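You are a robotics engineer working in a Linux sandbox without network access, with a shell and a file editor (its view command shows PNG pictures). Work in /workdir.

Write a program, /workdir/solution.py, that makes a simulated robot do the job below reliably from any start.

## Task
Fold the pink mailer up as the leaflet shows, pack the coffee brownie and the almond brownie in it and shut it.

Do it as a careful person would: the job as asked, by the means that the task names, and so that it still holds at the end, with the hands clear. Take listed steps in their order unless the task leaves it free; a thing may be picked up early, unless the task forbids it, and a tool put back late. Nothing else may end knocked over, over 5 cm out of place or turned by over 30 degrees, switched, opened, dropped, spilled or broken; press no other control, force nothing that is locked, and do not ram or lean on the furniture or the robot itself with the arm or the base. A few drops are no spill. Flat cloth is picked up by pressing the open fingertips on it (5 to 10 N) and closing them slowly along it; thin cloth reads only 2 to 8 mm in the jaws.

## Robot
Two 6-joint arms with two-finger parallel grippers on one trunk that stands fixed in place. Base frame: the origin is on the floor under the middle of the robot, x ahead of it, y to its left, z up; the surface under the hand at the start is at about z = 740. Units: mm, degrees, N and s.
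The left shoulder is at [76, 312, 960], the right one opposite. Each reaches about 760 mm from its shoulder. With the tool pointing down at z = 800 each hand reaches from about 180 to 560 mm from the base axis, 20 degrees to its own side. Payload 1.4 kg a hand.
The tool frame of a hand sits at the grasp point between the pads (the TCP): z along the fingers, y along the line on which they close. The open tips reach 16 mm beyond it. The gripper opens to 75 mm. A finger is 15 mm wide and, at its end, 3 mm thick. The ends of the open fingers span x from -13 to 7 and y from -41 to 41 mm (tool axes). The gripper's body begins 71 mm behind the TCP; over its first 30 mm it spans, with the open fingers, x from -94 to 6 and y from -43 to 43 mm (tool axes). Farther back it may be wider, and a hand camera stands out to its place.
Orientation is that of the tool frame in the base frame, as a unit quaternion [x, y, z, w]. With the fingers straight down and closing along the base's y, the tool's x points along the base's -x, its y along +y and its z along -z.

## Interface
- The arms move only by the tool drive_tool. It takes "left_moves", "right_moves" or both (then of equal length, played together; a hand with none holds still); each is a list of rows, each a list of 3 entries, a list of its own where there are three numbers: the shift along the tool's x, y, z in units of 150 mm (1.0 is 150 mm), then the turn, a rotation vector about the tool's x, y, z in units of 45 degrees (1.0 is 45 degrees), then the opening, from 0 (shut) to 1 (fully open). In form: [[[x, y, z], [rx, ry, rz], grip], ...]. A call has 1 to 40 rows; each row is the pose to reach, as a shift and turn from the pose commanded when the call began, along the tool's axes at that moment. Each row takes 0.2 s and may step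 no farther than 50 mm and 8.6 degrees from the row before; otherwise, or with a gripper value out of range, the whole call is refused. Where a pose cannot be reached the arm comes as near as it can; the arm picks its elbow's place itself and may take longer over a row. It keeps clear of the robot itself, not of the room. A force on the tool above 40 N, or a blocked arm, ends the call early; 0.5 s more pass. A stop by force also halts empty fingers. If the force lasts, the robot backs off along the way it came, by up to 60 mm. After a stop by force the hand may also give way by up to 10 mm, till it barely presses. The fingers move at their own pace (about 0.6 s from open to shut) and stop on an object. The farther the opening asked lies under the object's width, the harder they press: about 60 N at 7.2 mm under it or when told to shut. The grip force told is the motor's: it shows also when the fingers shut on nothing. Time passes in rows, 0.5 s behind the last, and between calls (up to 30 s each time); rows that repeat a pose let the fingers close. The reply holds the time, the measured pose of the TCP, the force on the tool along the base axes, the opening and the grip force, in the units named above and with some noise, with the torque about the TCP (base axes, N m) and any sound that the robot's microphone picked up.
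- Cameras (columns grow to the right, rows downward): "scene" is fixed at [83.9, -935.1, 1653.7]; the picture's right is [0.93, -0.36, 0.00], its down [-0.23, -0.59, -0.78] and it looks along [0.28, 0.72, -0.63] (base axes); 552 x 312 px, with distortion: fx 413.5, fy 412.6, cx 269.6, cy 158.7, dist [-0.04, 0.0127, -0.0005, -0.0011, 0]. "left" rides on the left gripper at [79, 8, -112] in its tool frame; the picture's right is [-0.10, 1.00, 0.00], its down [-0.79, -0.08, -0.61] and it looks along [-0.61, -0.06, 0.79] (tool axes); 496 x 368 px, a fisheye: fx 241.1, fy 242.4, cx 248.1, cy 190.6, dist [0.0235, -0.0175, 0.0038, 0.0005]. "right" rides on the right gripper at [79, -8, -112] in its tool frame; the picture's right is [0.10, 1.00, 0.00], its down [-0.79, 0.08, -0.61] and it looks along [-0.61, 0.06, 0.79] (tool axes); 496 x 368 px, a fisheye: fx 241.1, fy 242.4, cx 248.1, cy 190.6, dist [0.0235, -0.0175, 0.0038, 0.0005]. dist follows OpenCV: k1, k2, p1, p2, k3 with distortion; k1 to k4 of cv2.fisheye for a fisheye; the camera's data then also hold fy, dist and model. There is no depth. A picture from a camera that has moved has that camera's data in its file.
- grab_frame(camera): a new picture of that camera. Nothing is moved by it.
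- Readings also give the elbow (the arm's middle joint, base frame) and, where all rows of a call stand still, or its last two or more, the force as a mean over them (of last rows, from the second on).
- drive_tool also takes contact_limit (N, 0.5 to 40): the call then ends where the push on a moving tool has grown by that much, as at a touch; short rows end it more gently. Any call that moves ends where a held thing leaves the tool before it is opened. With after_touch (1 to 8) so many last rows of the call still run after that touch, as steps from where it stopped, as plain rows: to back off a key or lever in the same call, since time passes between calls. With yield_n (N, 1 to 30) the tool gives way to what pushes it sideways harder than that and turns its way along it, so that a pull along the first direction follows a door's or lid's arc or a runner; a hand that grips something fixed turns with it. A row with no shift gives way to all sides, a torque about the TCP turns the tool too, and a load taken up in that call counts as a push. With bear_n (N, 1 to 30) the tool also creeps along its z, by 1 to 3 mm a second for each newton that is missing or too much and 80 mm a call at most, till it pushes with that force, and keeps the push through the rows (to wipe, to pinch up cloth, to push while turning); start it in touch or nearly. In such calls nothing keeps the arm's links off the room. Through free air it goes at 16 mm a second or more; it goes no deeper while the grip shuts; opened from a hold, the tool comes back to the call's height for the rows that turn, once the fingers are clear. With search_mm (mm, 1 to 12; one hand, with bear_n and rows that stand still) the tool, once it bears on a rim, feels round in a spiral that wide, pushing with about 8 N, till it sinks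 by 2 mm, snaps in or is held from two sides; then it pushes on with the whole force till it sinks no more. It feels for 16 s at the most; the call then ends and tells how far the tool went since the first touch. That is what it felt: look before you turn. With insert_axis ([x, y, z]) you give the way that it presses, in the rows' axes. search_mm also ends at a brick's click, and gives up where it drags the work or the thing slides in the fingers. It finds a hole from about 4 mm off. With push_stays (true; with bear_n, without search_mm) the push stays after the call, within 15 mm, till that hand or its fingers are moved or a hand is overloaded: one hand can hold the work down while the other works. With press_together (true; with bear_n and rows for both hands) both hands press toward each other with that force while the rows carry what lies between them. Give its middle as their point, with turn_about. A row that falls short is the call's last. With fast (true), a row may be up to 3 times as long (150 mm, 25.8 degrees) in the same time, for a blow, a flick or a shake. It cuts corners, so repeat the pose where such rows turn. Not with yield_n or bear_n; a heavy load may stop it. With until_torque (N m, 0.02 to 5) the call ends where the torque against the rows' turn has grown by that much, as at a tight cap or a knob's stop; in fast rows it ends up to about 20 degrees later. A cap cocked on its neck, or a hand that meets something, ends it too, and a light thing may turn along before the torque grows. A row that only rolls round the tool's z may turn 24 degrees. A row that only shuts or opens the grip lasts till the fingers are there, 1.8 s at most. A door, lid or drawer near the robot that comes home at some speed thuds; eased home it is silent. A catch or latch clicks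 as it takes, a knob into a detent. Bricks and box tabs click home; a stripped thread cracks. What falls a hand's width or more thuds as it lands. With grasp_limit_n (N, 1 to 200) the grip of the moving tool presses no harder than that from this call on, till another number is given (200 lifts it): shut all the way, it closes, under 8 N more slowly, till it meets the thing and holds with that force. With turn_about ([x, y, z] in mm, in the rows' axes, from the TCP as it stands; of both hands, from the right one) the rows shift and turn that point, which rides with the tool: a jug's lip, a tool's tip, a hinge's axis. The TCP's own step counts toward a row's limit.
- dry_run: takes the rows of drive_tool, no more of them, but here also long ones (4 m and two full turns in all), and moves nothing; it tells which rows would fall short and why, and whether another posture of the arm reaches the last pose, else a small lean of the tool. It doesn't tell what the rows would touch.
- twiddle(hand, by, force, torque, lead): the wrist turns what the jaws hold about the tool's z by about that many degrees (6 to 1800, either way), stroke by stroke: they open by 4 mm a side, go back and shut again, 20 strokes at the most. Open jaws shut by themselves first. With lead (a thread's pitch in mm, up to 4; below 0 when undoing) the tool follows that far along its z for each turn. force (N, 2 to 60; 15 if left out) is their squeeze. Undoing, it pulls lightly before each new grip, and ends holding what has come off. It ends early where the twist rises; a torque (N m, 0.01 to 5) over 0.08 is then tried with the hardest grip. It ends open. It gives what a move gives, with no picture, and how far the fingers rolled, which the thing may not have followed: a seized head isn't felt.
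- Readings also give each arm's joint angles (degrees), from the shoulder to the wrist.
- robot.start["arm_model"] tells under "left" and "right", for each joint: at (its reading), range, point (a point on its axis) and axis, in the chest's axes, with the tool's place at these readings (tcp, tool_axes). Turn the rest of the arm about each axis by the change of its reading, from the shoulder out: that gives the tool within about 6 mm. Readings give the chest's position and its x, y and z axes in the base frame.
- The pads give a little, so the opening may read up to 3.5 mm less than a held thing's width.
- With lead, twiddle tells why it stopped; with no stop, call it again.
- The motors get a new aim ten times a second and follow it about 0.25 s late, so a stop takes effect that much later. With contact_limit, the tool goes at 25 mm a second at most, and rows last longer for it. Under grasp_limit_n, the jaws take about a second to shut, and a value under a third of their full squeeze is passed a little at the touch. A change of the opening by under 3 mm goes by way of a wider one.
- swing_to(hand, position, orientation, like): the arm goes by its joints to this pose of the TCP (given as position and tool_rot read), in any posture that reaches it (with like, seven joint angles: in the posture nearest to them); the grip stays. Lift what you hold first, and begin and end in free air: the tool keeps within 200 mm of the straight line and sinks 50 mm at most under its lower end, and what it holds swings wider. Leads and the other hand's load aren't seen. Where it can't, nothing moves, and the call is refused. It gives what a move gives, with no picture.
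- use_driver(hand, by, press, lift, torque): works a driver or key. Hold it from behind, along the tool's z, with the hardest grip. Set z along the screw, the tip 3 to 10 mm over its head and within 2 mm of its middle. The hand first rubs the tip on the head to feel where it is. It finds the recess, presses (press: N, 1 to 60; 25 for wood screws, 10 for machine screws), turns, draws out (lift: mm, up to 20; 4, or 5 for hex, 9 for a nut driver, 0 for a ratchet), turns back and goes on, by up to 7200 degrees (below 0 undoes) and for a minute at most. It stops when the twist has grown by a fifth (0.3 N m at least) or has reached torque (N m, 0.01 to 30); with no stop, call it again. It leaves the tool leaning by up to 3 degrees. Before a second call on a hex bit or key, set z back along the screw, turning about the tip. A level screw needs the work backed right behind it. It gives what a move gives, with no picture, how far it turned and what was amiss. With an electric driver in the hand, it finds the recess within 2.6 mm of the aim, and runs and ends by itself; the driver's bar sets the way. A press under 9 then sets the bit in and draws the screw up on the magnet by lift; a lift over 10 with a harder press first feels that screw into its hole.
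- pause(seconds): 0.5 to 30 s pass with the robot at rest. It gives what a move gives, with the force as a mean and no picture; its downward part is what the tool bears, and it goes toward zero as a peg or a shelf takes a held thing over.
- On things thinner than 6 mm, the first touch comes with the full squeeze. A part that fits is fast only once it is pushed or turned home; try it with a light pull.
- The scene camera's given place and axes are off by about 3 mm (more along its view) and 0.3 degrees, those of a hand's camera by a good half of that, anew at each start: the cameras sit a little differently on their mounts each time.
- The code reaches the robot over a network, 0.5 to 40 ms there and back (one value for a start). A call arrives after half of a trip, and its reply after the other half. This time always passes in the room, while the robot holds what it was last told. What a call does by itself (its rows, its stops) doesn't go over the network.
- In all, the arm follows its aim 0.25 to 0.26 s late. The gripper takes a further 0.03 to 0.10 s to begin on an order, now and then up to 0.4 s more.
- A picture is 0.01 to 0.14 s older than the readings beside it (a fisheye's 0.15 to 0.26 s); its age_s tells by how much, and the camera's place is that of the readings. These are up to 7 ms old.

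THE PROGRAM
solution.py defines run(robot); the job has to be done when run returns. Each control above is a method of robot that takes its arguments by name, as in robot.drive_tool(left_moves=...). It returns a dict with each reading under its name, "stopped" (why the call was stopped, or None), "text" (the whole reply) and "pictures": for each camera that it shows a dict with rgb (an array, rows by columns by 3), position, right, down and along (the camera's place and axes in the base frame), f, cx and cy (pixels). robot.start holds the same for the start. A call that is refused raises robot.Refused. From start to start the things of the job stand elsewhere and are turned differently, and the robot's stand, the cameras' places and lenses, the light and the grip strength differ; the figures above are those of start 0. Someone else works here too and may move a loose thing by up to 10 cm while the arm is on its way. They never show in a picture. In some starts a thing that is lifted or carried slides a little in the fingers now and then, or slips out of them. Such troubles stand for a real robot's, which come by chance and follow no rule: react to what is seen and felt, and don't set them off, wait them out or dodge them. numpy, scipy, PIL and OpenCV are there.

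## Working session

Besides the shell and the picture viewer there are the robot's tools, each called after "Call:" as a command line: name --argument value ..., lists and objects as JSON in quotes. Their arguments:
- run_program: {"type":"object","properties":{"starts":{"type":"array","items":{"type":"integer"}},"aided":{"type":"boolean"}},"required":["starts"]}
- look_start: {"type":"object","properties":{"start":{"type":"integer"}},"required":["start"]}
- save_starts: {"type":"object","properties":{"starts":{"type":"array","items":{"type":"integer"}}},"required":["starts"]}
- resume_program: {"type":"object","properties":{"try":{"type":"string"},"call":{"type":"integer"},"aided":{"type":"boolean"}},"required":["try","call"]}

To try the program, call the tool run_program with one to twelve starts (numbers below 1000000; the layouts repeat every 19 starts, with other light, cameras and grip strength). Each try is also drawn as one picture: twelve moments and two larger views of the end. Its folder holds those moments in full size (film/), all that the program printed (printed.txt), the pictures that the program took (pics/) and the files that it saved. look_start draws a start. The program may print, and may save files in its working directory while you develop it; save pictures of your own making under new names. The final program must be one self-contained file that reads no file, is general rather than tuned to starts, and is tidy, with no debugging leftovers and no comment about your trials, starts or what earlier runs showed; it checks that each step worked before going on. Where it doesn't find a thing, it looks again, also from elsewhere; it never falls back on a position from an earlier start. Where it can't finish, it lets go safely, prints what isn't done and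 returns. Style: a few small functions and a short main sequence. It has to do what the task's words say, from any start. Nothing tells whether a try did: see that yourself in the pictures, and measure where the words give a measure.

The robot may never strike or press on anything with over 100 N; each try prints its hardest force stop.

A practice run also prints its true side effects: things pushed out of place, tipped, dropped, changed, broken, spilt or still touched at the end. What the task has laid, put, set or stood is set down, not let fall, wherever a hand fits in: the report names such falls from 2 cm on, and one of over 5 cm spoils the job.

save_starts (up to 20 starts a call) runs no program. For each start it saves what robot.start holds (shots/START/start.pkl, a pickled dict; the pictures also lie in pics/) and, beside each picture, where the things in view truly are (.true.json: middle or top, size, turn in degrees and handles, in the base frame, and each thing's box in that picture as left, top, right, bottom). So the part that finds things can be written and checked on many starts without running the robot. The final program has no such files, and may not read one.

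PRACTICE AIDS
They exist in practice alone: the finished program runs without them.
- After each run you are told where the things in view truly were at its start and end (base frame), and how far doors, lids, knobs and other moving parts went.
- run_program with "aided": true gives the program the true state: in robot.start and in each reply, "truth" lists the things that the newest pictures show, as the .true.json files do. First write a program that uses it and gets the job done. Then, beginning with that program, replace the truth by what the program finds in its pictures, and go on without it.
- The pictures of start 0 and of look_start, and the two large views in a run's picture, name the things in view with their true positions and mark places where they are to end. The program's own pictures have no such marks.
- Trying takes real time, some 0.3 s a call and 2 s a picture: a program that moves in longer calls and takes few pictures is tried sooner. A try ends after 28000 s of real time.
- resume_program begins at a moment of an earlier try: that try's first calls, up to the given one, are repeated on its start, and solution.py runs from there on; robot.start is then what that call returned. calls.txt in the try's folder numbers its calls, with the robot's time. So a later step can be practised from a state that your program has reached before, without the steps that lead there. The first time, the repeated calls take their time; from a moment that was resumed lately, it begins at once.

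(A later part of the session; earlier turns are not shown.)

```bash
cd /workdir/dev; cat sim.py | head -220; cat sec.sh; cat t8.py
```

```text
"""My own small physics model of the arms and the card, from measured values. Offers the robot's calls."""
import os,sys,pickle,copy
os.environ['MUJOCO_GL']='disable'
sys.path.insert(0,'/workdir/dev')
import mujoco
from util import *
K=load('p1_math','p2_arm','p3_cam','p4_model'); globals().update({k:K[k] for k in 'Arm pose inv apply turn turn_of PANELS folded X Y Z Rotation SHOULDER UPPER FORE CRANK WRIST WRIST_IN_TOOL FRICTION LOW HIGH sin cos unit heading nudge'.split()})
KP=np.array([80,80,80,10,10,10.]); KD=np.array([5,5,5,1.5,1.5,1.5])
NAME={'floor':'pink mailer','front':'front wall','back':'back wall','lid':'lid','tuck':'tuck flap'}
for s,w in((1,'right'),(-1,'left')):
    for k,n in{'front ear':'front ear','back ear':'back ear','wing':'lid wing','outer':'outer wall','rim':'wall top','inner':'inner wall'}.items(): NAME[k,s]=w+' '+n
def tag(n): return n if isinstance(n,str) else ('R' if n[1]>0 else 'L')+n[0].replace(' ','_')
CREASE=dict(front=4.5,back=4.5,lid=4.1,tuck=3.9,wing=2.65,outer=2.9,rim=2.9,inner=1.5); CREASE['front ear']=CREASE['back ear']=1.44
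HINGES=[n for n in PANELS if n!='floor']
def f(v,k=1e-3): return ' '.join(f'{x*k:.6g}' for x in np.ravel(v))
def quat(R): return f(np.roll(Rotation.from_matrix(R).as_quat(),1),1)
def xml(mu,mucard):
    meshes=[]
    def mesh(name,V): meshes.append(f'<mesh name="{name}" vertex="{f(V)}"/>'); return f'type="mesh" mesh="{name}"'
    def panel(n,origin):
        parent,point,axis,outline=PANELS[n]; o=np.array(outline,float); p=np.r_[point,0] if parent else np.zeros(3)
        if n[0]=='inner': o=o[abs(o[:,0])<231]; o[:,0]=np.clip(o[:,0],-229.3,229.3)
        if 'ear' in n[0]: o[:,1]=np.sign(o[:,1])*np.maximum(abs(o[:,1]),65.3)
        lo,hi=o.min(0),o.max(0)
        if n in('floor','front','back','lid') or n[0] in('outer','rim'): g=f'type="box" pos="{f(np.r_[(lo+hi)/2,0]-p)}" size="{f(np.r_[(hi-lo)/2,1.5])}"'
        else: g=mesh(tag(n),[np.r_[q,z]-p for q in o for z in(-1.5,1.5)])
        more=''
        def block(name,a,b,extra=''): a,b=np.array(a,float),np.array(b,float); return f'<geom name="{name}" class="card" type="box" pos="{f(np.r_[(a+b)/2,0]-p)}" size="{f(np.r_[abs(b-a)/2,1.5])}" {extra}/>'
        if n=='floor':
            g=f'type="box" size="{f([90,61.5,1.5])}"'
            more=''.join(block(f'floor{k}{i}',(k*u0,v0),(k*u1,v1)) for k in(1,-1) for i,(u0,u1,v0,v1) in enumerate([(95.2,98.3,-61.5,61.5),(90,95.2,-61.5,-46),(90,95.2,-20,20),(90,95.2,46,61.5)]))
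        if n[0]=='inner': more=''.join(block(f'{tag(n)}tab{k}',(n[1]*222,k*22),(n[1]*232.2,k*43)) for k in(1,-1))
        j=f'<joint name="{tag(n)}" axis="{f(axis,1)}" stiffness="{0.72*CREASE[n if isinstance(n,str) else n[0]]*180/np.pi/1000}" frictionloss="{0.72*CREASE[n if isinstance(n,str) else n[0]]*9/1000}" solreffriction="0.004 1" solimpfriction="0.999 0.9999 0.001" damping="0.004" armature="2e-5" range="-178 178" limited="true"/>' if parent else '<joint type="free" name="floor"/>'
        return f'<body name="{tag(n)}" pos="{f(p-origin)}">{j}<geom name="{tag(n)}" class="card" {g}/>'+more+''.join(panel(c,p) for c in PANELS if PANELS[c][0]==n)+'</body>'
    def ring(z,s):
        lo=np.interp(-z,[-16,0,20,38,71],[-8,-18,-35,-53,-90]); t=np.interp(-z,[-16,0,20,40,60,71],[3,5,11.5,21,32,32])
        return [(x,s*y,z) for x in(4,lo) for y in(0,t)]
    def arm(a,s):
        J=lambda i,ax: f'<joint name="{a}{i}" axis="{ax}" damping="{KD[i]}" armature="{0.04 if i<3 else 0.005}" frictionloss="{np.radians(FRICTION[i])*KP[i]}" solreffriction="0.004 1" solimpfriction="0.999 0.9999 0.001"/>'
        fingers=''.join(f'<body name="{a}f{k}" gravcomp="1"><joint name="{a}f{k}" type="slide" axis="0 {k} 0" armature="0.6" damping="120" range="0 0.0375" limited="true"/>'+''.join(f'<geom name="{a}_finger{"+" if k>0 else "-"}{i}" class="hand" mass="0.02" {mesh(f"{a}f{k}{i}",ring(z0,k)+ring(z1,k))}/>' for i,(z0,z1) in enumerate([(16,0),(0,-20),(-20,-38),(-38,-71)]))+'</body>' for k in(1,-1))
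        Rt=np.diag([-1.,1,-1]); e=FORE*np.array([-sin(CRANK),0,cos(CRANK)])
        return f'''<body name="{a}0" pos="{f([60,-300*s,960])}" gravcomp="1">{J(0,f"0 0 {s}")}<geom class="ghost" size="0.03" mass="0.5"/>
<body pos="{f([SHOULDER,0,0])}" gravcomp="1">{J(1,"0 1 0")}<geom name="{a}_upper" class="hand" type="capsule" size="0.034" fromto="0 0 0.02 0 0 {UPPER/1000}" mass="1.2"/>
<body pos="{f([0,0,UPPER])}" gravcomp="1">{J(2,"0 1 0")}<geom name="{a}_fore" class="hand" type="capsule" size="0.03" fromto="-0.06 0 0 {f(e)}" mass="1"/>
<body pos="{f(e)}" gravcomp="1">{J(3,"0 1 0")}<geom name="{a}_wrist" class="hand" type="capsule" size="0.034" fromto="{f([0,0,WRIST])} {f([-70,0,WRIST])}" mass="0.4"/>
<body pos="{f([0,0,WRIST])}" quat="{quat(turn(Y*180)@turn(X*90*s))}" gravcomp="1">{J(4,f"{-s} 0 0")}<geom class="ghost" size="0.03" mass="0.3"/>
<body gravcomp="1">{J(5,f"0 0 {-s}")}<geom class="ghost" size="0.03" mass="0.1"/>
<body name="{a}tool" pos="{f(-Rt@WRIST_IN_TOOL)}" quat="{quat(Rt)}" gravcomp="1">
<geom name="{a}_body" class="hand" type="box" pos="-0.044 0 -0.086" size="0.05 0.043 0.015" mass="0.3"/>
<geom name="{a}_motor" class="hand" type="cylinder" pos="-0.044 0 -0.135" size="0.031 0.035" mass="0.3"/>
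<geom name="{a}_cam" class="hand" type="box" pos="0.08 0 -0.118" size="0.016 0.018 0.016" mass="0.03"/>
<geom name="{a}_bracket" class="hand" type="box" pos="0.03 0 -0.121" size="0.04 0.01 0.006" mass="0.01"/>{fingers}</body></body></body></body></body></body></body>'''
    world=panel('floor',np.zeros(3))+arm('l',-1)+arm('r',1)+''.join(f'<body name="b{i}" pos="0.4 {y} 0.75"><joint type="free" name="b{i}"/><geom name="brownie{i}" class="card" type="box" size="0.0525 0.02 0.01" mass="0.08" friction="0.5"/></body>' for i,y in enumerate((.6,-.6)))
    act=''.join(f'<position joint="{a}{i}" kp="{KP[i]}"/>' for a in'lr' for i in range(6))+''.join(f'<position joint="{a}f1" kp="33000" forcerange="-120 120" forcelimited="true"/>' for a in'lr')
    eq=''.join(f'<joint joint1="{a}f1" joint2="{a}f-1" solref="0.004 1" solimp="0.99 0.999 0.001"/>' for a in'lr')
    ex=''
    return f'''<mujoco><compiler angle="degree"/><option timestep="0.002" integrator="implicitfast" cone="elliptic" impratio="5" iterations="40" tolerance="1e-7" noslip_iterations="2"/>
<default><geom solref="0.004 1" solimp="0.99 0.999 0.0005"/>
<default class="card"><geom density="165" friction="{mucard}" contype="1" conaffinity="15"/></default>
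<default class="hand"><geom friction="{mu}" contype="2" conaffinity="9"/></default><default class="ghost"><geom contype="0" conaffinity="0" group="3"/></default></default>
<asset>{"".join(meshes)}</asset><worldbody><geom name="table" type="plane" size="2 2 1" pos="0 0 0.74" friction="0.35" contype="8" conaffinity="3"/>
<geom name="trunk" type="box" pos="0.01 0 0.82" size="0.15 0.445 0.035" contype="8" conaffinity="3"/>{world}</worldbody><contact>{ex}</contact><equality>{eq}</equality><actuator>{act}</actuator></mujoco>'''.replace('name="l_','contype="4" conaffinity="11" name="l_')
BASE=start(17)
class Sim:
    class Refused(Exception): pass
    def __init__(s,box=(410,0,-90),angles={},seed=0,noise=0.0,mu=0.7,mucard=0.4,stiff=1.0):
        s.args=dict(seed=seed,noise=noise,mu=mu,mucard=mucard,stiff=stiff); s.m=m=mujoco.MjModel.from_xml_string(xml(mu,mucard)); s.d=d=mujoco.MjData(m); r=np.random.default_rng(seed)
        adr=lambda n: m.joint(n).qposadr[0]
        s.h=np.array([adr(tag(n)) for n in HINGES]); s.j={a:np.array([adr(f'{a[0]}{i}') for i in range(6)]) for a in('left','right')}; s.g={a:adr(a[0]+'f1') for a in s.j}
        for n in HINGES: m.joint(tag(n)).stiffness[0]*=stiff
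        s.off={a:r.normal(0,0.13*noise,6) for a in s.j}
        for a in s.j:
            for i in range(6): m.joint(f'{a[0]}{i}').frictionloss[0]*=1+0.2*noise*r.uniform(-1,1)
        st={k:v for k,v in BASE.items() if k!='pictures'}; st['chest position']=[0,0,960]; st['chest axes']=np.eye(3).tolist()
        s.kin={a:Arm(st,a) for a in s.j}; s.target={a:s.kin[a].angles.copy() for a in s.j}; s.command={a:s.kin[a].reading for a in s.j}; s.grip={a:1. for a in s.j}; s.jaw={a:1. for a in s.j}; s.limit={a:60 for a in s.j}
        for a in s.j: d.qpos[s.j[a]]=np.radians(s.target[a]+s.off[a]); d.qpos[s.g[a]]=d.qpos[adr(a[0]+'f-1')]=0.0375
        s.locked={1:False,-1:False}; s.set(box,angles); s.film=[]; s.touch={}; s.start=dict(st); s.run(0.3); s.start.update(s.reply()); s.start['truth']=s.truth()
    def set(s,box=None,angles=None):
        if box is not None: s.d.qpos[:7]=[box[0]/1e3,box[1]/1e3,.7415,cos(box[2]/2),0,0,sin(box[2]/2)]
        if angles is not None:
            a=np.array([angles.get(n,angles.get(n[0],0)) for n in HINGES],float); s.d.qpos[s.h]=np.radians(a); s.m.qpos_spring[s.h]=np.radians(np.maximum(0,a-8.5+8*np.cos(np.radians(a))*[n=='back' for n in HINGES])*(a>5))
            for n in('front','back'):
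                if angles.get(n,0)>48: s.m.qpos_spring[s.h[HINGES.index(n)]]=np.radians(65+2*(n=='back'))
            for k in(1,-1):
                if all(angles.get((n,k),angles.get(n,0))>75 for n in('outer','rim','inner')): s.lock(k)
        s.d.qvel[:]=0; mujoco.mj_forward(s.m,s.d)
    def lock(s,k):
        s.locked[k]=True
        for n in('outer','rim','inner'): j=s.m.joint(tag((n,k))); j.stiffness[0]=5; s.m.qpos_spring[j.qposadr[0]]=np.radians(dict(outer=90,rim=80,inner=100)[n]); j.damping[0]=0.03
    def angles(s): return dict(zip(HINGES,np.degrees(s.d.qpos[s.h])))
    def box(s): return pose(s.d.qpos[:3]*1e3,s.d.xmat[s.m.body('floor').id].reshape(3,3))
    def save(s): return pickle.dumps(dict(args=s.args,qpos=s.d.qpos,spring=s.m.qpos_spring,time=s.d.time,**{k:getattr(s,k) for k in'target command grip jaw limit locked'.split()}))
    @staticmethod
    def load(b,**args):
        c=pickle.loads(b); s=Sim(**{**c.pop('args'),**args}); s.d.qpos[:]=c.pop('qpos'); s.m.qpos_spring[:]=c.pop('spring'); s.d.time=c.pop('time'); s.d.qvel[:]=0; vars(s).update(c)
        for k in(1,-1):
            if s.locked[k]: s.lock(k)
        mujoco.mj_forward(s.m,s.d); s.start.update(s.reply()); return s
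    def contacts(s):
        out={}; F=np.zeros(6); total={'l':np.zeros(3),'r':np.zeros(3)}; B=inv(s.box())
        for i,c in enumerate(s.d.contact):
            a,b=s.m.geom(c.geom1).name,s.m.geom(c.geom2).name; mujoco.mj_contactForce(s.m,s.d,i,F); w=c.frame.reshape(3,3).T@F[:3]
            for n,k in((a,-1),(b,1)):
                if n[1]=='_': total[n[0]]+=k*w
            a,b=[('floor' if x.startswith('floor') else x) for x in(a,b)]
            if F[0]>0.01 and('table' not in(a,b) or '_' in(a[1],b[1])):
                key=tuple(sorted((a,b),key=lambda n:(n[1]!='_',n))); e=out.setdefault(key,[0,np.zeros(3)]); e[0]+=F[0]; e[1]+=F[0]*apply(B,c.pos*1e3)
        return {k:(v[0],v[1]/v[0]) for k,v in out.items()},total
    def said(s,least=0.15): return ' '.join(f"{a}>{b}:{F:.1f}@{p[0]:.0f},{p[1]:.0f},{p[2]:.0f}" for(a,b),(F,p) in s.contacts()[0].items() if F>least)
    def run(s,seconds,goal=None,watch=None):
        n=int(round(seconds/0.02)); first=dict(s.target); m,d=s.m,s.d; free=np.array([not(h[0] in('outer','rim','inner') and s.locked[h[1]]) for h in HINGES])
        for i in range(1,n+1):
            for k,a in enumerate(s.j):
                if goal and a in goal: s.target[a]=first[a]+(goal[a]-first[a])*i/n
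                d.ctrl[6*k:6*k+6]=np.radians(s.target[a]+s.off[a]); s.jaw[a]+=np.clip(s.grip[a]-s.jaw[a],-.033,.033); d.ctrl[12+k]=s.jaw[a]*0.0375-(0.002 if s.jaw[a]<=0 else 0); m.actuator_forcerange[12+k]=[-2*s.limit[a],120]
            mujoco.mj_step(m,d,10)
            t=np.degrees(d.qpos[s.h]); r=np.degrees(m.qpos_spring[s.h]); r2=np.maximum(r,np.where(t>27,.575*(t-27),t-27)); r2=np.minimum(r2,np.where(t>-27,t+27,.575*(t+27))); m.qpos_spring[s.h[free]]=np.radians(r2[free])
            if i%5==0:
                A=s.angles()
                for k in(1,-1):
                    if not s.locked[k] and A['outer',k]>60:
                        p=apply(folded(('inner',k),A),[k*230.4,0,0])
                        if abs(p[0]*k-91.7)<2.2 and A['rim',k]>78: s.lock(k); free=np.array([not(h[0] in('outer','rim','inner') and s.locked[h[1]]) for h in HINGES]); s.sound='click'
                C,total=s.contacts()
                for key,(F,p) in C.items(): s.touch[key]=max(s.touch.get(key,0),F)
                if watch and max(np.linalg.norm(total[a[0]]) for a in watch)>40: return 'stopped: the force on the tool passed its limit at 40 N'
    def reply(s,stopped=None):
        r=dict(t=round(s.d.time,1),stopped=stopped,text='heard: click, click' if getattr(s,'sound',None) else ''); s.sound=None; total=s.contacts()[1]
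        for k,a in enumerate(s.j):
            T=s.kin[a].forward(np.degrees(s.d.qpos[s.j[a]])-s.off[a]); r[a+'_position']=T[:3,3].tolist(); r[a+'_tool_rot']=Rotation.from_matrix(T[:3,:3]).as_quat().tolist()
            r[a+'_finger_gap']=s.d.qpos[s.g[a]]*2e3; r[a+'_contact_force']=total[a[0]].tolist(); r[a+'_grasp_force']=max(0,-s.d.actuator_force[12+k]/2)
        return r
    def drive_tool(s,left_moves=None,right_moves=None,grasp_limit_n=None,**o):
        moves={a:v for a,v in(('left',left_moves),('right',right_moves)) if v}; first=dict(s.command); stopped=None; far=False
        for a in moves:
            if grasp_limit_n: s.limit[a]=min(60,grasp_limit_n)
        for i in range(len(next(iter(moves.values())))):
            goal={}
            for a in moves:
                p,w,s.grip[a]=moves[a][i]; s.command[a]=first[a]@pose(np.array(p)*150,turn(np.array(w)*45)); goal[a]=np.clip(s.kin[a].inverse(s.command[a]),LOW-3,HIGH+3)
            stopped=s.run(0.2,goal,moves)
            if s.every and i%s.every==0: s.snap()
            if stopped:
                for a in s.j: s.target[a]=np.degrees(s.d.qpos[s.j[a]])-s.off[a]; s.command[a]=s.kin[a].forward(s.target[a])
                break
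        s.run(0.4); return s.reply(stopped)
    every=0
    def swing_to(s,hand,position,orientation):
        s.command[hand]=pose(position,Rotation.from_quat(orientation).as_matrix()); s.run(0.4,{hand:s.kin[hand].inverse(s.command[hand])}); return s.reply()
    def pause(s,seconds): s.run(seconds); return s.reply()
    def truth(s):
        B=s.box(); A=s.angles(); out=[dict(name='pink mailer',centre=B[:3,3].round().tolist(),yaw=round(heading(B[:3,0]),1),tilt=round(np.degrees(np.arccos(min(1,B[2,2])))))]
        for n in HINGES:
            T=B@folded(n,A); o=np.array(PANELS[n][3]); out.append(dict(name='pink mailer '+NAME[n],now=A[n],centre=apply(T,np.r_[(o.min(0)+o.max(0))/2,0]).tolist(),pivot=apply(T,np.r_[PANELS[n][1],0]).tolist(),axis=(T[:3,:3]@PANELS[n][2]).tolist()))
        for i,n in enumerate(('coffee brownie','almond brownie')):
            b=s.d.body(f'b{i}'); out.append(dict(name=n,centre=(b.xpos*1e3).tolist(),yaw=heading(b.xmat.reshape(3,3)[:,0]),tilt=np.degrees(np.arccos(min(1,b.xmat[8])))))
        return out
    def grab_frame(s,camera): r=s.reply(); r['truth']=s.truth(); r['pictures']={camera:dict(rgb=np.zeros((2,2,3),np.uint8),f=1,cx=0,cy=0,right=X,down=Y,along=Z,position=[0,0,0])}; return r
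    def snap(s,label=''): s.film.append((label,s.d.qpos.copy()))
    def render(s,qpos=None,eye=(500,-420,380),at=(0,0,45),size=(330,250),span=430,frame=None):
        d=mujoco.MjData(s.m); d.qpos[:]=s.d.qpos if qpos is None else qpos; mujoco.mj_kinematics(s.m,d)
        B=frame if frame is not None else pose(d.qpos[:3]*1e3,turn(Z*heading(d.xmat[s.m.body('floor').id].reshape(3,3)[:,0]))); e,a=apply(B,eye),apply(B,at); z=unit(a-e); x=unit(np.cross(z,Z)); y=np.cross(z,x); w,h=size
        u,v=np.meshgrid(np.arange(w)-w/2,np.arange(h)-h/2); V=z*(np.linalg.norm(a-e)*w/span)+u[...,None]*x+v[...,None]*y; V=(V/np.linalg.norm(V,axis=2,keepdims=True)).reshape(-1,3)
        g=np.zeros(len(V),np.int32); D=np.zeros(len(V)); N=np.zeros(len(V)*3); groups=s.m.geom_group.copy()
        for i in range(s.m.ngeom):
            if s.m.geom(i).name.endswith(('trunk','upper','fore')): s.m.geom_group[i]=3
        mujoco.mj_multiRay(s.m,d,e/1e3,V.ravel(),np.array([1,1,1,0,0,0],np.uint8),1,-1,g,D,N,len(V),10); s.m.geom_group[:]=groups
        def colour(n): return (215,225,230) if n=='table' else (120,190,120) if n[:2]=='l_' else (220,150,100) if n[:2]=='r_' else (90,200,240) if 'ear' in n or 'wing' in n else (80,110,150) if 'brownie' in n else (230,150,230) if 'inner' in n or 'tuck' in n else (170,150,250)
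        C=np.array([colour(s.m.geom(i).name+'  ') if s.m.geom(i).name!='table' else (215,225,230) for i in range(s.m.ngeom)]+[(255,255,255)],float)
        im=(C[g]*(0.6+0.4*abs(N.reshape(-1,3)@unit(B[:3,:3]@[.45,-.25,.85])))[:,None]).reshape(h,w,3); g=g.reshape(h,w); im[1:][g[1:]!=g[:-1]]*=.55; im[:,1:][g[:,1:]!=g[:,:-1]]*=.55
        return im.astype(np.uint8)
    def sheet(s,frames=None,cols=4,out='/workdir/v/m.png',**view):
        ims=[]
        for label,q in frames or s.film: im=s.render(q,**view); cv2.putText(im,label[:40],(3,13),0,0.45,(0,0,0),1); ims.append(im)
        mont(ims,1,cols,out)
#!/bin/bash
# sec.sh run_start tag [width] [lines]: one section of a log
awk -v t="$2" '/^== checkpoint/{on=($3==t)} on' /workdir/runs/$1/log.txt | sed 's/; the commanded pose is now the measured one//; s/the held thing left the tool/unheld/' | cut -c1-${3:-200} | head -${4:-60}
import pickle,sys,numpy as np,multiprocessing as mp,time
from chain import program
P=program(open(sys.argv[1]).read() if len(sys.argv)>1 else ''); D=pickle.load(open('/workdir/v/set.pkl','rb'))
def one(job):
    i,name=job; d=D[i]; c=P['Camera'](d['pic']); marks=[]
    if d['pose'] is not None: c.pose=d['pose']
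    P['note']=lambda *a: marks.append(a[1]); t=d['true'][name]
    if d['kind']=='scene': near,reach=[450,0],620
    else:
        v=c.pose[:3,2]; near=(c.pose[:3,3]+v*(740-c.pose[2,3])/v[2])[:2]; reach=130 if d['kind']=='close' else 260
        if t is not None and d['kind']!='other' and np.linalg.norm(t[:2]-near)<reach: near=t[:2]+[20,-15]
    bm=P['best_match']; got=[]
    def spy(*a): r=bm(*a); got.append(r[1]); return r
    P['best_match']=spy; t0=time.process_time(); out=P['find_brownie'](c,name,near,reach,d['far']); P['best_match']=bm; g=got[-1]
    if t is None: return i,name,'neg',marks[-1],None,out is not None,g[:2,3],time.process_time()-t0
    e=np.r_[P['turn'](P['Z']*-t[3])[:2,:2]@(g[:2,3]-t[:2]),(P['heading'](g[:,0])-t[3]+90)%180-90]
    px=c.project(P['apply'](P['lying'](t[0],t[1],t[3]),[[50,0,18],[-50,0,18]])); H,W=c.card.shape
    vis=(px>8).all() and (px<[W-8,H-8]).all() and np.linalg.norm(t[:2]-near)<reach and t[2]<756 and t[4]<10
    ok=abs(e[0])<(20 if d['kind']=='scene' else 10) and abs(e[1])<(15 if d['kind']=='scene' else 8)
    return i,name,('hit' if ok else 'miss' if vis and d['kind']!='other' else 'neg'),marks[-1],e,out is not None,g[:2,3],time.process_time()-t0
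if __name__=='__main__':
    names=sys.argv[2:] or ['coffee']
    with mp.Pool(2) as p: R=p.map(one,[(i,n) for i in range(len(D)) for n in names])
    for name in names:
      for kind in('scene','view','close','other'):
        r=[x for x in R if D[x[0]]['kind']==kind and x[1]==name]; H=[x for x in r if x[2]=='hit']; M=[x for x in r if x[2]=='miss']; N=[x for x in r if x[2]=='neg']
        lab=lambda x:f"{D[x[0]]['run'].replace('_start','/')}#{D[x[0]]['n']}:{x[3]:.2f}"
        print(name,kind,'hits',len(H),'lowest',[lab(x) for x in sorted(H,key=lambda x:x[3])[:4]],'rms',np.round(np.sqrt(np.mean([x[4]**2 for x in H],0)),1) if H else '','| rejected',sum(not x[5] for x in H))
        print('    miss',len(M),[lab(x)+str(np.round(x[4]).astype(int).tolist()) for x in M[:5]],'| neg',len(N),[lab(x) for x in sorted(N,key=lambda x:-x[3])[:4]],'accepted',sum(x[5] for x in N+M),f't{np.mean([x[7] for x in r]):.2f}')
```

```bash
cd /workdir/dev; ./sec.sh 049_start7 raise_sides 230 70; echo; ./sec.sh 049_start7 shut_lid 230 40
```

```text
== checkpoint raise_sides call 320 t=633.6
#323 landed: Rfe=89 Rbe=81 | l tip(-99,76,63) off(-2,2,-3) F(0,-1,-5) g62 | r tip(97,-51,68) off(0,5,1) F(0,-1,-5) g0
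#324 squared:  | l tip(-103,25,58) off(-6,-2,2) F(3,1,-14) g62 | r tip(96,-29,60) off(1,0,3) F(-2,2,-13) g0
#326 pressed:  | l tip(-103,-10,57) off(-6,-6,1) F(3,2,-23) g48 | r tip(164,-21,110) off(-2,8,4) F(1,-2,0) g0
#329 back ear top:  | r tip(54,51,52) off(-5,6,10) F(-1,3,-2) g0
#330 back ear free:  | r tip(176,33,72) off(-1,4,0) F(1,-1,1) g0
  #335 STOPPED stopped in row 31 (right hand): unheld @ roll_side:9<raise_side:9<raise_sides:1
  #335 t=680.9 ['the left forearm leant on something, up to 5 N'] @ roll_side:9<raise_side:9<raise_sides:1
#336 rolled:  | l tip(-107,-9,57) off(-10,-5,0) F(5,3,-24) g48 | r tip(72,39,49) off(-18,16,25) F(-2,4,-11) g18
#338 rim 7 14 0:  | r tip(83,-30,77) off(-12,12,11) F(2,-2,-15) g11
  #339 STOPPED stopped in row 10 (right hand): the arm was blocked @ press_rim:3<lock_side:6<raise_side:10
  #340 STOPPED stopped in row 18 (right hand): unheld @ lock_side:7<raise_side:10<raise_sides:1
#342 rim 7 14 -3:  | l tip(-156,-9,124) off(-1,-1,0) F(0,0,0) g48 | r tip(87,-36,71) off(-7,6,5) F(1,-1,-14) g9
  #343 STOPPED stopped in row 11 (right hand): the arm was blocked @ press_rim:3<lock_side:13<raise_side:10
#344 rim 7 14 -6:  | r tip(88,-37,71) off(-8,5,4) F(2,-1,-14) g10
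#345 rim 10.2 28 -6:  | r tip(91,-40,64) off(-5,2,-2) F(2,-2,-24) g10
#346 rim 7 14 -3:  | r tip(89,-37,69) off(-5,6,4) F(1,-2,-14) g9
  #347 STOPPED stopped in row 12 (right hand): the arm was blocked @ press_rim:3<lock_side:13<raise_side:10
#348 rim 7 14 -6:  | r tip(89,-38,69) off(-7,4,3) F(2,-1,-14) g10
  #349 t=719.0 ['heard: click, click'] @ press_rim:3<lock_side:13<raise_side:10
#349 rim 10.2 30 -6:  | r tip(92,-42,63) off(-3,0,-3) F(2,-2,-26) g11
  #350 STOPPED stopped in row 4 (right hand): unheld @ press_rim:3<lock_side:10<raise_side:10
#351 rim 7 14 0:  | r tip(92,-40,69) off(-2,4,4) F(0,0,-15) g9
#352 free:  | r tip(95,-62,155) off(-1,0,0) F(0,0,0) g34
#358 fit 0.98 0.4s true(448,-8,-94) err(-0.4,-0.8,0.0) Rfe=90 Rbe=90 Ro=90 Rr=81[90] Ri=98[90] Lfe=88[85] Lbe=80[85] Li=15
#363 rim 8 13 0: Rbe=90 Ro=90 Rr=81 Ri=98 box=447,-12,-94,0 | r tip(96,-42,70) off(0,-1,4) F(-1,3,-17) g10
#365 back ear top:  | l tip(-54,52,56) off(5,8,13) F(1,3,-3) g0
#366 back ear free:  | l tip(-178,33,72) off(-1,3,1) F(0,0,0) g0
  #371 STOPPED stopped in row 31 (left hand): unheld @ roll_side:9<raise_side:9<raise_sides:2
#372 rolled:  | l tip(-86,38,42) off(3,14,18) F(3,1,-7) g17 | r tip(97,-42,69) off(1,-1,3) F(-1,2,-17) g10
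  #373 STOPPED stopped in row 3 (left hand): unheld @ lock_side:2<raise_side:10<raise_sides:2
#375 rim 7 14 0:  | l tip(-95,-43,70) off(1,-1,4) F(1,3,-18) g10
#376 rim 7 14 -3: 
  #377 t=789.2 ['heard: click, click'] @ press_rim:3<lock_side:13<raise_side:10
#377 rim 10.2 27 -3:  | l tip(-94,-46,65) off(1,-4,-1) F(0,2,-28) g11
#378 rim 7 14 -6:  | l tip(-93,-43,69) off(3,-1,3) F(0,2,-16) g10
#379 free:  | l tip(-95,-58,169) off(1,5,14) F(2,3,-7) g34 | r tip(94,-57,162) off(-3,4,7) F(0,0,-3) g34
#384 fit 0.98 0.4s true(460,-8,-98) err(0.3,1.7,-0.0) Rfe=90 Rbe=90 Ro=90 Rr=83[90] Ri=96[90] Lfe=90 Lo=90 Lr=81[90]

== checkpoint shut_lid call 447 t=908.9
#453 fit 0.98 0.2s true(461,-8,-98) err(-0.6,1.2,-0.0) Rfe=90 Rbe=90 Ro=90 Rr=83[90] Ri=96[90] Lfe=90 Lo=90 Lr=81[90]
#458 gripped: alm=492,-16,752,81 cof=444,-2,752,-99 | l tip(-102,66,132) off(6,0,4) F(-1,0,-1) g2 | r tip(102,71,134) off(-5,4,4) F(1,-1,0) g2
#459 lowered:  | l tip(-85,3,103) off(0,0,4) F(0,2,-2) g2 | r tip(86,2,107) off(0,-1,7) F(-1,4,-4) g2
#460 left the wing:  | r tip(222,-65,135) off(3,11,6) F(-1,-1,-1) g29
#463 on tuck: 
#464 left the wing:  | l tip(-224,-64,132) off(-5,11,3) F(0,-3,1) g30
#470 propped:  | l tip(-89,-41,62) off(-2,-2,0) F(1,1,-9) g0
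#479 tuck folded [0.  0.6 0.5]:  | r tip(13,-7,121) off(3,3,4) F(-1,4,-3) g37
#481 unpropped:  | l tip(-173,-32,101) off(-2,8,7) F(1,-1,-2) g0 | r tip(11,-10,121) off(1,-1,4) F(0,1,-3) g37
#482 pressed:  | l tip(-172,-36,102) off(-2,3,8) F(2,0,-2) g0 | r tip(8,-43,66) off(0,11,0) F(0,-2,-7) g70
#483 lid free:  | r tip(4,-46,133) off(-4,8,8) F(0,-1,-2) g70
#489 fit 0.95 0.4s true(458,-5,-100) err(2.7,-1.0,-0.9) Rfe=90 Rbe=90 Rw=89 Ro=90 Rr=82[90] Ri=97[90] Lfe=90 Lbe=90 Lw=89 Lo=90 Lr=82[90] Li=98[90]
```

```bash
cd /workdir/runs; cut -c1-200 050*/log.txt | head -70
```

```text
#386 landed: F=67 B=49 Rfe=92 Rbe=80 Lfe=87 Lbe=82 box=439,0,-89,0 alm=464,-464,750,-3 cof=424,460,750,7 | l tip(-100,78,63) off(-3,3,-3) F(0,-1,-5) g62 | r tip(96,-56,68) off(-1,3,0) F(1,-1,-5) g0
#388 squared: F=92 B=92 Lid=-3 Rfe=90 Lbe=75 | l tip(-103,30,61) off(-6,3,3) F(3,-1,-14) g62 | r tip(98,-28,59) off(3,1,2) F(-2,2,-13) g0
#391 pressed: Lid=-1 | l tip(-102,-3,59) off(-6,0,2) F(3,1,-22) g48 | r tip(167,-27,107) off(2,2,1) F(-1,0,-1) g0
#397 row 5: Ri=15 | r tip(135,52,41) off(-1,-2,-1) F(0,0,0) g0
#399 row 10:  | r tip(127,28,39) off(1,-7,-3) F(-1,1,0) g0
#401 row 15:  | r tip(111,21,39) off(1,-5,-3) F(-1,1,0) g0
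#403 row 20: Rbe=120 | r tip(80,20,43) off(-5,-4,1) F(0,1,0) g0
#405 row 25: Rbe=166 | r tip(59,46,50) off(-5,5,8) F(0,2,-1) g0
#407 row 30: Rbe=172 box=440,0,-89,0 | r tip(56,51,51) off(-4,5,8) F(-1,2,-1) g0
#408 back ear top: 
#410 row 5: Rbe=121 | r tip(84,28,47) off(0,4,4) F(-1,0,0) g0
#412 row 10: Rbe=104 | r tip(111,31,48) off(2,5,5) F(-1,0,-1) g0
#414 row 15:  | r tip(165,37,66) off(3,7,3) F(-1,-1,0) g0
#416 row 20:  | r tip(181,36,73) off(4,6,2) F(-1,-1,-1) g0
#417 back ear free: 
#427 row 4: Ro=3 Rr=2 Ri=21 | r tip(211,17,13) off(2,-7,-4) F(-2,2,0) g0
#429 row 8: Ro=23 Rr=7 Ri=32 | r tip(183,15,50) off(2,-9,-7) F(-3,3,1) g0
#431 row 12: Rbe=97 Ro=47 Rr=10 Ri=38 Lfe=89 Lbe=82 box=444,2,-86,0 | r tip(154,19,58) off(11,-5,0) F(-9,5,-2) g56
#433 row 16: Rbe=94 Ro=83 Rr=-10 Ri=-22 Lbe=88 Lo=4 box=448,7,-84,4 | l tip(-106,-4,59) off(-10,0,2) F(5,1,-23) g47 | r tip(115,27,57) off(11,3,0) F(-8,3,-3) g50
#435 row 20: Lo=9 box=448,8,-83,9 | l tip(-110,-4,59) off(-14,0,2) F(7,2,-24) g47 | r tip(110,31,53) off(22,7,1) F(-13,7,-9) g44
#437 row 24: Ro=86 Rr=-22 Lo=11 box=448,9,-84,11 | l tip(-112,-4,58) off(-15,0,1) F(7,2,-24) g47 | r tip(109,30,43) off(26,7,-1) F(-12,6,-10) g38
#439 row 28: Ro=84 Ri=-10 Lo=14 box=449,12,-83,14 | r tip(116,37,36) off(32,12,3) F(-9,2,-7) g23
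  #440 t=796.9 ['the left forearm leant on something, up to 7 N'] @ roll_side:9
#441 row 32: Rr=-19 Ri=-14 box=447,14,-84,15 | l tip(-114,-3,57) off(-18,1,0) F(8,2,-24) g48 | r tip(120,29,22) off(31,5,-4) F(-7,-1,-3) g17
#442 rolled: 
  #443 t=798.8 ['the right forearm leant on something, up to 11 N'] @ lock_side:2
  #444 t=801.1 ['the right forearm leant on something, up to 6 N'] @ press_rim:3<lock_side:3
#445 rim 7 14 0: Rr=-21 box=446,15,-85,14 | r tip(121,-46,57) off(26,-4,-9) F(-7,0,-14) g8
  #446 t=803.8 ['the right forearm leant on something, up to 8 N'] @ press_rim:3<lock_side:6
#447 rim 10.2 25 -2: box=447,16,-85,14 | r tip(124,-49,52) off(29,-7,-14) F(-7,-1,-23) g11
  #448 t=808.0 ['the right forearm leant on something, up to 8 N'] @ lock_side:7
#450 rim 7 14 -3: F=76 B=69 Lid=1 Ro=55 Rr=-7 Ri=2 Lfe=86 Lbe=82 box=438,112,-88,0 | l tip(-146,-4,121) off(-1,0,1) F(1,0,0) g48 | r tip(116,-47,56) off(20,-5,-10) F(-5,-1,-12) g7
#452 rim 10.2 27 -3: Ro=53 box=439,115,-89,0 | r tip(119,-50,53) off(24,-8,-13) F(-5,0,-25) g10
#454 rim 7 14 -6: Ro=51 box=440,120,-89,0 | r tip(115,-47,56) off(20,-5,-10) F(-4,-2,-11) g7
#456 rim 10.2 28 -6: Ro=49 box=440,123,-90,0 | r tip(118,-50,52) off(22,-8,-14) F(-5,-1,-24) g10
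#458 rim 7 14 -3: Ro=46 | r tip(116,-47,56) off(22,-4,-9) F(-5,-1,-13) g6
#460 rim 10.2 29.5 -3:  | l tip(-146,-3,123) off(-1,1,2) F(1,0,-1) g48 | r tip(121,-50,53) off(25,-9,-13) F(-6,0,-28) g10
#462 rim 7 14 -6: B=67 box=441,129,-91,0 | r tip(115,-46,56) off(19,-5,-11) F(-4,-1,-11) g7
#464 rim 10.2 30 -6: box=442,131,-91,0 | r tip(119,-52,49) off(23,-10,-17) F(-5,-2,-25) g9
#466 rim 7 14 0:  | r tip(119,-48,56) off(24,-5,-9) F(-6,0,-14) g7
#468 rim 10.2 28 0:  | r tip(122,-50,53) off(27,-8,-13) F(-7,1,-28) g9
#470 rim 7 14 -3:  | l tip(-146,-2,124) off(-2,2,4) F(1,0,-2) g48 | r tip(118,-47,56) off(21,-6,-11) F(-5,-1,-12) g6
#472 rim 10.2 30 -3:  | r tip(121,-52,49) off(25,-10,-17) F(-5,-1,-26) g10
#474 rim 7 14 -9: Ro=44 box=443,135,-91,0 | r tip(113,-47,55) off(17,-5,-11) F(-4,-2,-10) g6
#476 rim 10.2 30 -9: box=444,137,-92,0 | r tip(116,-52,50) off(20,-10,-16) F(-4,-2,-25) g9
#478 rim 7 14 -3:  | r tip(117,-48,56) off(23,-5,-9) F(-6,-1,-13) g6
#480 rim 10.2 27 -3:  | r tip(120,-50,54) off(25,-8,-12) F(-6,0,-26) g9
#482 rim 7 14 -6:  | r tip(115,-47,56) off(18,-6,-11) F(-4,-1,-11) g6
#484 rim 10.2 28 -6:  | l tip(-146,-1,126) off(-2,3,5) F(1,0,-2) g48 | r tip(117,-50,53) off(22,-8,-13) F(-5,-1,-25) g9
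#486 rim 7 14 -3:  | r tip(117,-48,56) off(23,-5,-9) F(-6,0,-13) g6
#488 rim 10.2 29.5 -3:  | r tip(121,-52,53) off(26,-10,-13) F(-6,1,-29) g10
#490 rim 7 14 -6:  | r tip(116,-47,56) off(19,-7,-11) F(-4,-1,-11) g7
#492 rim 10.2 30 -6:  | r tip(119,-52,50) off(23,-10,-16) F(-5,-1,-26) g10
#494 rim 7 14 0:  | r tip(119,-48,56) off(25,-5,-9) F(-7,0,-14) g6
#496 rim 10.2 28 0:  | r tip(123,-52,53) off(28,-10,-13) F(-7,1,-29) g10
#498 rim 7 14 -3:  | r tip(118,-47,56) off(21,-6,-11) F(-5,0,-12) g6
#500 rim 10.2 30 -3:  | r tip(122,-53,50) off(26,-11,-16) F(-6,-1,-27) g9
#502 rim 7 14 -9:  | r tip(113,-48,55) off(18,-6,-11) F(-4,-1,-11) g6
#504 rim 10.2 30 -9:  | l tip(-146,0,127) off(-1,4,7) F(2,0,-3) g48 | r tip(117,-53,50) off(21,-11,-16) F(-4,-1,-25) g10
#506 free: Rbe=92 Ro=46 box=442,139,-93,0 | r tip(92,-61,155) off(-3,1,0) F(1,-1,1) g34
#512 fit 0.99 0.5s true(439,137,-94) err(1.5,0.0,1.5) F=76[88] B=67[70] Rfe=90 Rbe=92 Rr=-8[90] Ri=2[90] Lfe=86 Lbe=82[86]
== checkpoint sideright call 512 t=905.7
#519 rim 8 13 0: F=89 Rfe=94 Rbe=90 Ro=32 box=439,135,-97,0 | r tip(98,-39,59) off(2,3,-7) F(1,-3,-9) g8
#523 row 5: Lo=2 Li=14 | l tip(-134,53,41) off(0,0,-1) F(0,0,0) g0
#525 row 10:  | l tip(-118,31,44) off(2,-3,1) F(0,1,0) g0
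#527 row 15:  | l tip(-106,22,43) off(2,-2,0) F(0,0,0) g0
#529 row 20:  | l tip(-77,20,44) off(6,-3,1) F(0,0,0) g0
#531 row 25: B=64 Lbe=80 | l tip(-57,49,54) off(4,10,11) F(0,1,-1) g0
#533 row 30:  | l tip(-57,57,55) off(1,13,13) F(0,1,-1) g0
#534 back ear top: 
```

```bash
cd /workdir/runs; for d in 047* 048* 049*; do echo "$d: $(awk '/^== checkpoint/{on=($3=="raise_sides")} on' $d/log.txt | grep -E 'rolled|click|rim 10.2|blocked|40 N|passed' | sed -E 's/.*rolled:.*\| [lr] tip\([-0-9,]*\) off(\([-0-9,]*\)) F[^|]*g1[0-9].*/\nROLL\1/; s/.*click.*/CLICK/; s/.*rim 10.2 ([0-9.]*) (-?[0-9]*).*/\1/; s/.*blocked.*/B/; s/.*STOPPED.*/S/' | tr '\n' ' ' | cut -c1-330)"; done; echo; grep -h "left the tool" 04[89]*/log.txt | grep -E "pick|pack|clear_away|set_down" | sed -E 's/.*@//' | sort | uniq -c
```

```text
047_start14: 
047_start17:  ROLL(-2,14,16) CLICK  ROLL(5,12,14) 27 27 28 CLICK 28 
048_start0: #433 rolled:  | l tip(-112,-10,58) off(-5,-9,1) F(4,3,-24) g48 | r tip(82,44,53) off(-8,20,29) F(-4,5,-13) g22 B B 28 CLICK 28  ROLL(2,11,4) 27 27 28 28 30 30  ROLL(7,-10,-6) 27 27 28 28 30 30  ROLL(7,-12,-10) 27 27 28 28 30 30 CLICK 
048_start1:  ROLL(-4,13,17) CLICK  ROLL(5,5,6) 27 27 28 CLICK 28 
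048_start12: 
048_start13: 
048_start14:  ROLL(-5,12,15) 27 27 28 28 B CLICK 30  ROLL(16,11,16) 27 27 CLICK 28 
048_start16: 
048_start2: 
048_start4:  ROLL(-4,19,20) 27 27 28 28 B CLICK 30  ROLL(5,14,23) CLICK 27 
048_start6:  ROLL(-1,14,14) 27 27 28 28 30 CLICK 30  ROLL(8,-13,-13) 27 27 28 28 30 30  ROLL(9,-12,-12) 27 27 28 28 30 30  ROLL(8,-13,-11) 27 27 28 28 30 30 CLICK 
048_start9: 
049_start0:  ROLL(-3,12,13) S CLICK 27  ROLL(2,14,12) 27 28 CLICK 29.5 
049_start12:  ROLL(-5,12,15) 25 27 CLICK  ROLL(5,16,16) 27 28 B 30 28 30 30 27 28 29.5 CLICK 30 
049_start13: S  ROLL(-5,9,9) 25 27 CLICK 28  ROLL(10,-8,-4) 27 28 29.5 30 28 30 30 27 28 29.5 30 28 30 30  ROLL(6,-9,-8) 27 28 B 30 B 30 30 B 28 B 30 B 30 30  ROLL(5,-14,-10) S 28 B 30 28 30 30 27 28 B 30 28 30 B CLICK 
049_start16:  ROLL(25,2,-5) 25 27 28 29.5 30 28 30 30 27 28 29.5 30 28 30 30  ROLL(-11,26,44) B  ROLL(-6,-13,-11) 25 27 28 B 30 28 B B 27 28 29.5 B 28 B B CLICK 
049_start18:  ROLL(30,-7,-15) 25 27 28 29.5 30 28 30 30 27 28 29.5 30 28 30 30  ROLL(-15,-12,-8) S  ROLL(-31,-7,13) B CLICK 
049_start2:  ROLL(27,6,-3) 25 27 28 29.5 30 28 30 30 27 28 29.5 30 28 30 30  ROLL(-27,-1,12) B B CLICK 
049_start3: 
049_start5:  ROLL(-2,17,21) 25 27 28 B 30 B CLICK  ROLL(20,28,45) B  ROLL(2,3,11) S B CLICK 
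049_start6:  ROLL(-6,0,10) 25 S #395 rolled:  | l tip(-124,-24,20) off(-23,-20,-36) F(4,0,-10) g48 | r tip(39,91,146) off(-52,66,122) F(-12,27,-55) g28 CLICK 25 S S S CLICK 
049_start7:  ROLL(-18,16,25) B B 28 B CLICK 30  ROLL(1,-1,3) CLICK 27 
049_start8:  ROLL(-19,1,5) 25 27 28 29.5 30 28 30 30 27 28 29.5 30 28 30 30  ROLL(-10,-8,-5) 25 27 28 29.5 30 28 30 30 27 28 29.5 30 28 30 30  ROLL(-19,5,9) 25 27 28 B B B B 30 B 28 B 30 B B 30 CLICK 
049_start9:  ROLL(30,1,-8) 25 27 28 29.5 30 28 30 30 27 28 29.5 30 28 30 30  ROLL(-7,33,45) B S CLICK 
```

```bash
cd /workdir/runs; cut -c1-200 051*/log.txt | awk '/checkpoint sideright/{on=1} on' | head -32; grep -h "rolled" 049*/log.txt | cut -c1-150
```

```text
== checkpoint sideright call 468 t=876.1
#475 rim 8 13 0: box=442,0,-91,0 | r tip(91,-41,68) off(-5,1,2) F(1,0,-13) g10
#479 row 5: Li=15 box=442,0,-90,0 | l tip(-134,56,44) off(0,2,2) F(0,0,0) g0
#481 row 10:  | l tip(-125,33,42) off(-1,-2,0) F(1,1,0) g0
#483 row 15:  | l tip(-109,23,43) off(-1,-2,0) F(1,1,-1) g0
#485 row 20:  | l tip(-79,26,49) off(5,1,7) F(1,1,-1) g0
#487 row 25:  | l tip(-58,55,62) off(4,14,20) F(4,4,-6) g0
#489 row 30:  | l tip(-57,62,63) off(2,17,20) F(4,4,-5) g0
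#490 back ear top: 
#492 row 5:  | l tip(-84,28,51) off(0,5,8) F(3,2,-3) g0
#494 row 10: Lbe=64 | l tip(-109,32,48) off(0,6,5) F(1,0,-1) g0
#496 row 15: Lbe=61 | l tip(-165,33,67) off(-3,2,2) F(2,0,-1) g0
#498 row 20:  | l tip(-180,33,73) off(-3,3,1) F(1,0,-1) g0
#499 back ear free: 
#506 row 4: Lo=3 Lr=3 Li=23 | l tip(-212,22,14) off(-2,-1,-2) F(1,1,0) g0
#508 row 8: Lo=16 Lr=12 Li=39 box=442,0,-90,1 | l tip(-186,23,51) off(-5,-1,-4) F(3,1,1) g0
#510 row 12: Rr=82 Lr=34 Li=55 box=447,-5,-93,1 | l tip(-158,31,53) off(-14,7,-4) F(9,2,-1) g56 | r tip(93,-40,68) off(-3,2,2) F(1,0,-13) g9
#512 row 16: Ri=98 Lr=62 Li=38 box=453,-16,-95,0 | l tip(-137,51,51) off(-33,28,-5) F(14,0,-3) g50 | r tip(100,-39,68) off(4,3,2) F(-2,0,-15) g10
#514 row 20: Lr=86 Li=33 box=452,-17,-95,0 | l tip(-128,45,46) off(-39,21,-5) F(16,4,-8) g45
#516 row 24: Lbe=77 Lo=35 Lr=92 Li=26 | l tip(-113,48,57) off(-29,24,14) F(15,6,-15) g40
#518 row 28: Lfe=95 Lbe=95 Lo=40 Lr=85 Li=36 | l tip(-65,54,74) off(19,30,42) F(5,6,-17) g24
#520 row 32:  | l tip(-75,58,68) off(15,34,44) F(5,5,-18) g17
#521 rolled: 
#524 rim 7 14 0: Rr=84 Lfe=92 Lbe=92 Lo=37 Lr=80 Li=42 | l tip(-79,-19,101) off(17,23,35) F(2,4,-32) g7
#526 rim 7 14 -3: B=85 Ri=96 Lfe=94 Lbe=94 | l tip(-76,-19,102) off(19,23,36) F(1,4,-31) g7
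  #527 STOPPED stopped in row 11 (left hand): the arm was blocked; the commanded pose is now the measured one @ press_rim:3<lock_side:13
#529 rim 7 14 -6: Lfe=80 Lbe=57 Lo=0 Lr=87 Li=45 box=453,-17,-95,0 | l tip(-95,-16,90) off(0,26,23) F(4,-3,-22) g9 | r tip(102,-36,72) off(0,1,0) F(0,0,0) g10
  #530 STOPPED stopped in row 11 (left hand): the arm was blocked; the commanded pose is now the measured one @ press_rim:3<lock_side:13
  #531 STOPPED stopped in row 11 (left hand): the arm was blocked; the commanded pose is now the measured one @ press_rim:3<lock_side:10
#533 rim 7 14 -6: Lr=85 | l tip(-98,-17,89) off(-1,24,23) F(4,-2,-23) g10
  #534 STOPPED stopped in row 12 (left hand): the arm was blocked; the commanded pose is now the measured one @ press_rim:3<lock_side:13
#536 rim 7 14 0:  | l tip(-100,-20,86) off(-6,23,19) F(5,-2,-23) g11 | r tip(103,-35,73) off(0,0,0) F(0,0,0) g9
#381 rolled:  | r tip(86,36,37) off(-3,12,13) F(-3,0,-5) g17
#415 rolled:  | l tip(-88,38,36) off(2,14,12) F(2,-2,-3) g16 | r tip(95,-40,71) off(-1,2,5) F(-1,2,-17) g9
#388 rolled:  | l tip(-105,-2,57) off(-8,2,1) F(4,1,-23) g47 | r tip(84,36,40) off(-5,12,15) F(-3,2,-7) g16
#419 rolled:  | l tip(-84,39,40) off(5,16,16) F(2,-1,-4) g18 | r tip(96,-38,69) off(1,4,3) F(-1,-1,-14) g9
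#422 rolled:  | r tip(85,32,33) off(-5,9,9) F(-1,-2,-2) g16
#454 rolled:  | l tip(-79,16,21) off(10,-8,-4) F(0,1,-2) g17 | r tip(95,-42,68) off(-1,0,2) F(0,1,-15) g9
#507 rolled:  | l tip(-83,15,17) off(6,-9,-8) F(0,0,0) g17
#560 rolled:  | l tip(-84,10,14) off(5,-14,-10) F(1,2,-2) g17
#330 rolled:  | l tip(-119,-10,55) off(-21,-6,-1) F(11,4,-27) g48 | r tip(114,26,19) off(25,2,-5) F(-6,0,-4) g17
#382 rolled:  | l tip(-108,5,57) off(-10,9,1) F(3,-1,-21) g48 | r tip(79,50,68) off(-11,26,44) F(-5,3,-13) g18
#412 rolled:  | r tip(84,11,13) off(-6,-13,-11) F(0,1,-1) g17
#399 rolled:  | l tip(-117,-3,57) off(-21,0,0) F(10,2,-25) g48 | r tip(119,17,10) off(30,-7,-15) F(-6,0,-1) g17
#454 rolled:  | r tip(75,12,16) off(-15,-12,-8) F(1,0,0) g17
#483 rolled:  | r tip(61,19,37) off(-31,-7,13) F(1,2,-4) g16
#360 rolled:  | l tip(-117,-8,57) off(-19,-4,0) F(10,3,-26) g48 | r tip(117,30,22) off(27,6,-3) F(-6,-2,-2) g17
#417 rolled:  | r tip(62,22,36) off(-27,-1,12) F(1,1,-4) g18
#488 rolled:  | r tip(89,42,46) off(-2,17,21) F(-3,1,-7) g18
#527 rolled:  | l tip(-69,52,69) off(20,28,45) F(4,8,-18) g17 | r tip(104,-38,70) off(8,4,4) F(-4,0,-16) g9
#557 rolled:  | l tip(-88,27,36) off(2,3,11) F(3,5,-9) g18 | r tip(95,-40,69) off(-1,2,3) F(-1,1,-15) g9
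#366 rolled:  | r tip(84,24,35) off(-6,0,10) F(-4,7,-12) g18
#395 rolled:  | l tip(-124,-24,20) off(-23,-20,-36) F(4,0,-10) g48 | r tip(39,91,146) off(-52,66,122) F(-12,27,-55) g28
#336 rolled:  | l tip(-107,-9,57) off(-10,-5,0) F(5,3,-24) g48 | r tip(72,39,49) off(-18,16,25) F(-2,4,-11) g18
#372 rolled:  | l tip(-86,38,42) off(3,14,18) F(3,1,-7) g17 | r tip(97,-42,69) off(1,-1,3) F(-1,2,-17) g10
#297 rolled:  | l tip(-109,-9,56) off(-11,-5,0) F(6,3,-24) g48 | r tip(70,25,29) off(-19,1,5) F(1,-1,-1) g17
#351 rolled:  | r tip(80,16,19) off(-10,-8,-5) F(0,0,-1) g17
#409 rolled:  | r tip(71,29,33) off(-19,5,9) F(1,0,-3) g17
#428 rolled:  | l tip(-117,-7,56) off(-19,-3,0) F(10,3,-26) g48 | r tip(120,25,16) off(30,1,-8) F(-6,-2,-1) g17
#482 rolled:  | l tip(-108,12,59) off(-10,16,2) F(3,-3,-20) g48 | r tip(83,57,70) off(-7,33,45) F(-5,1,-12) g18
```

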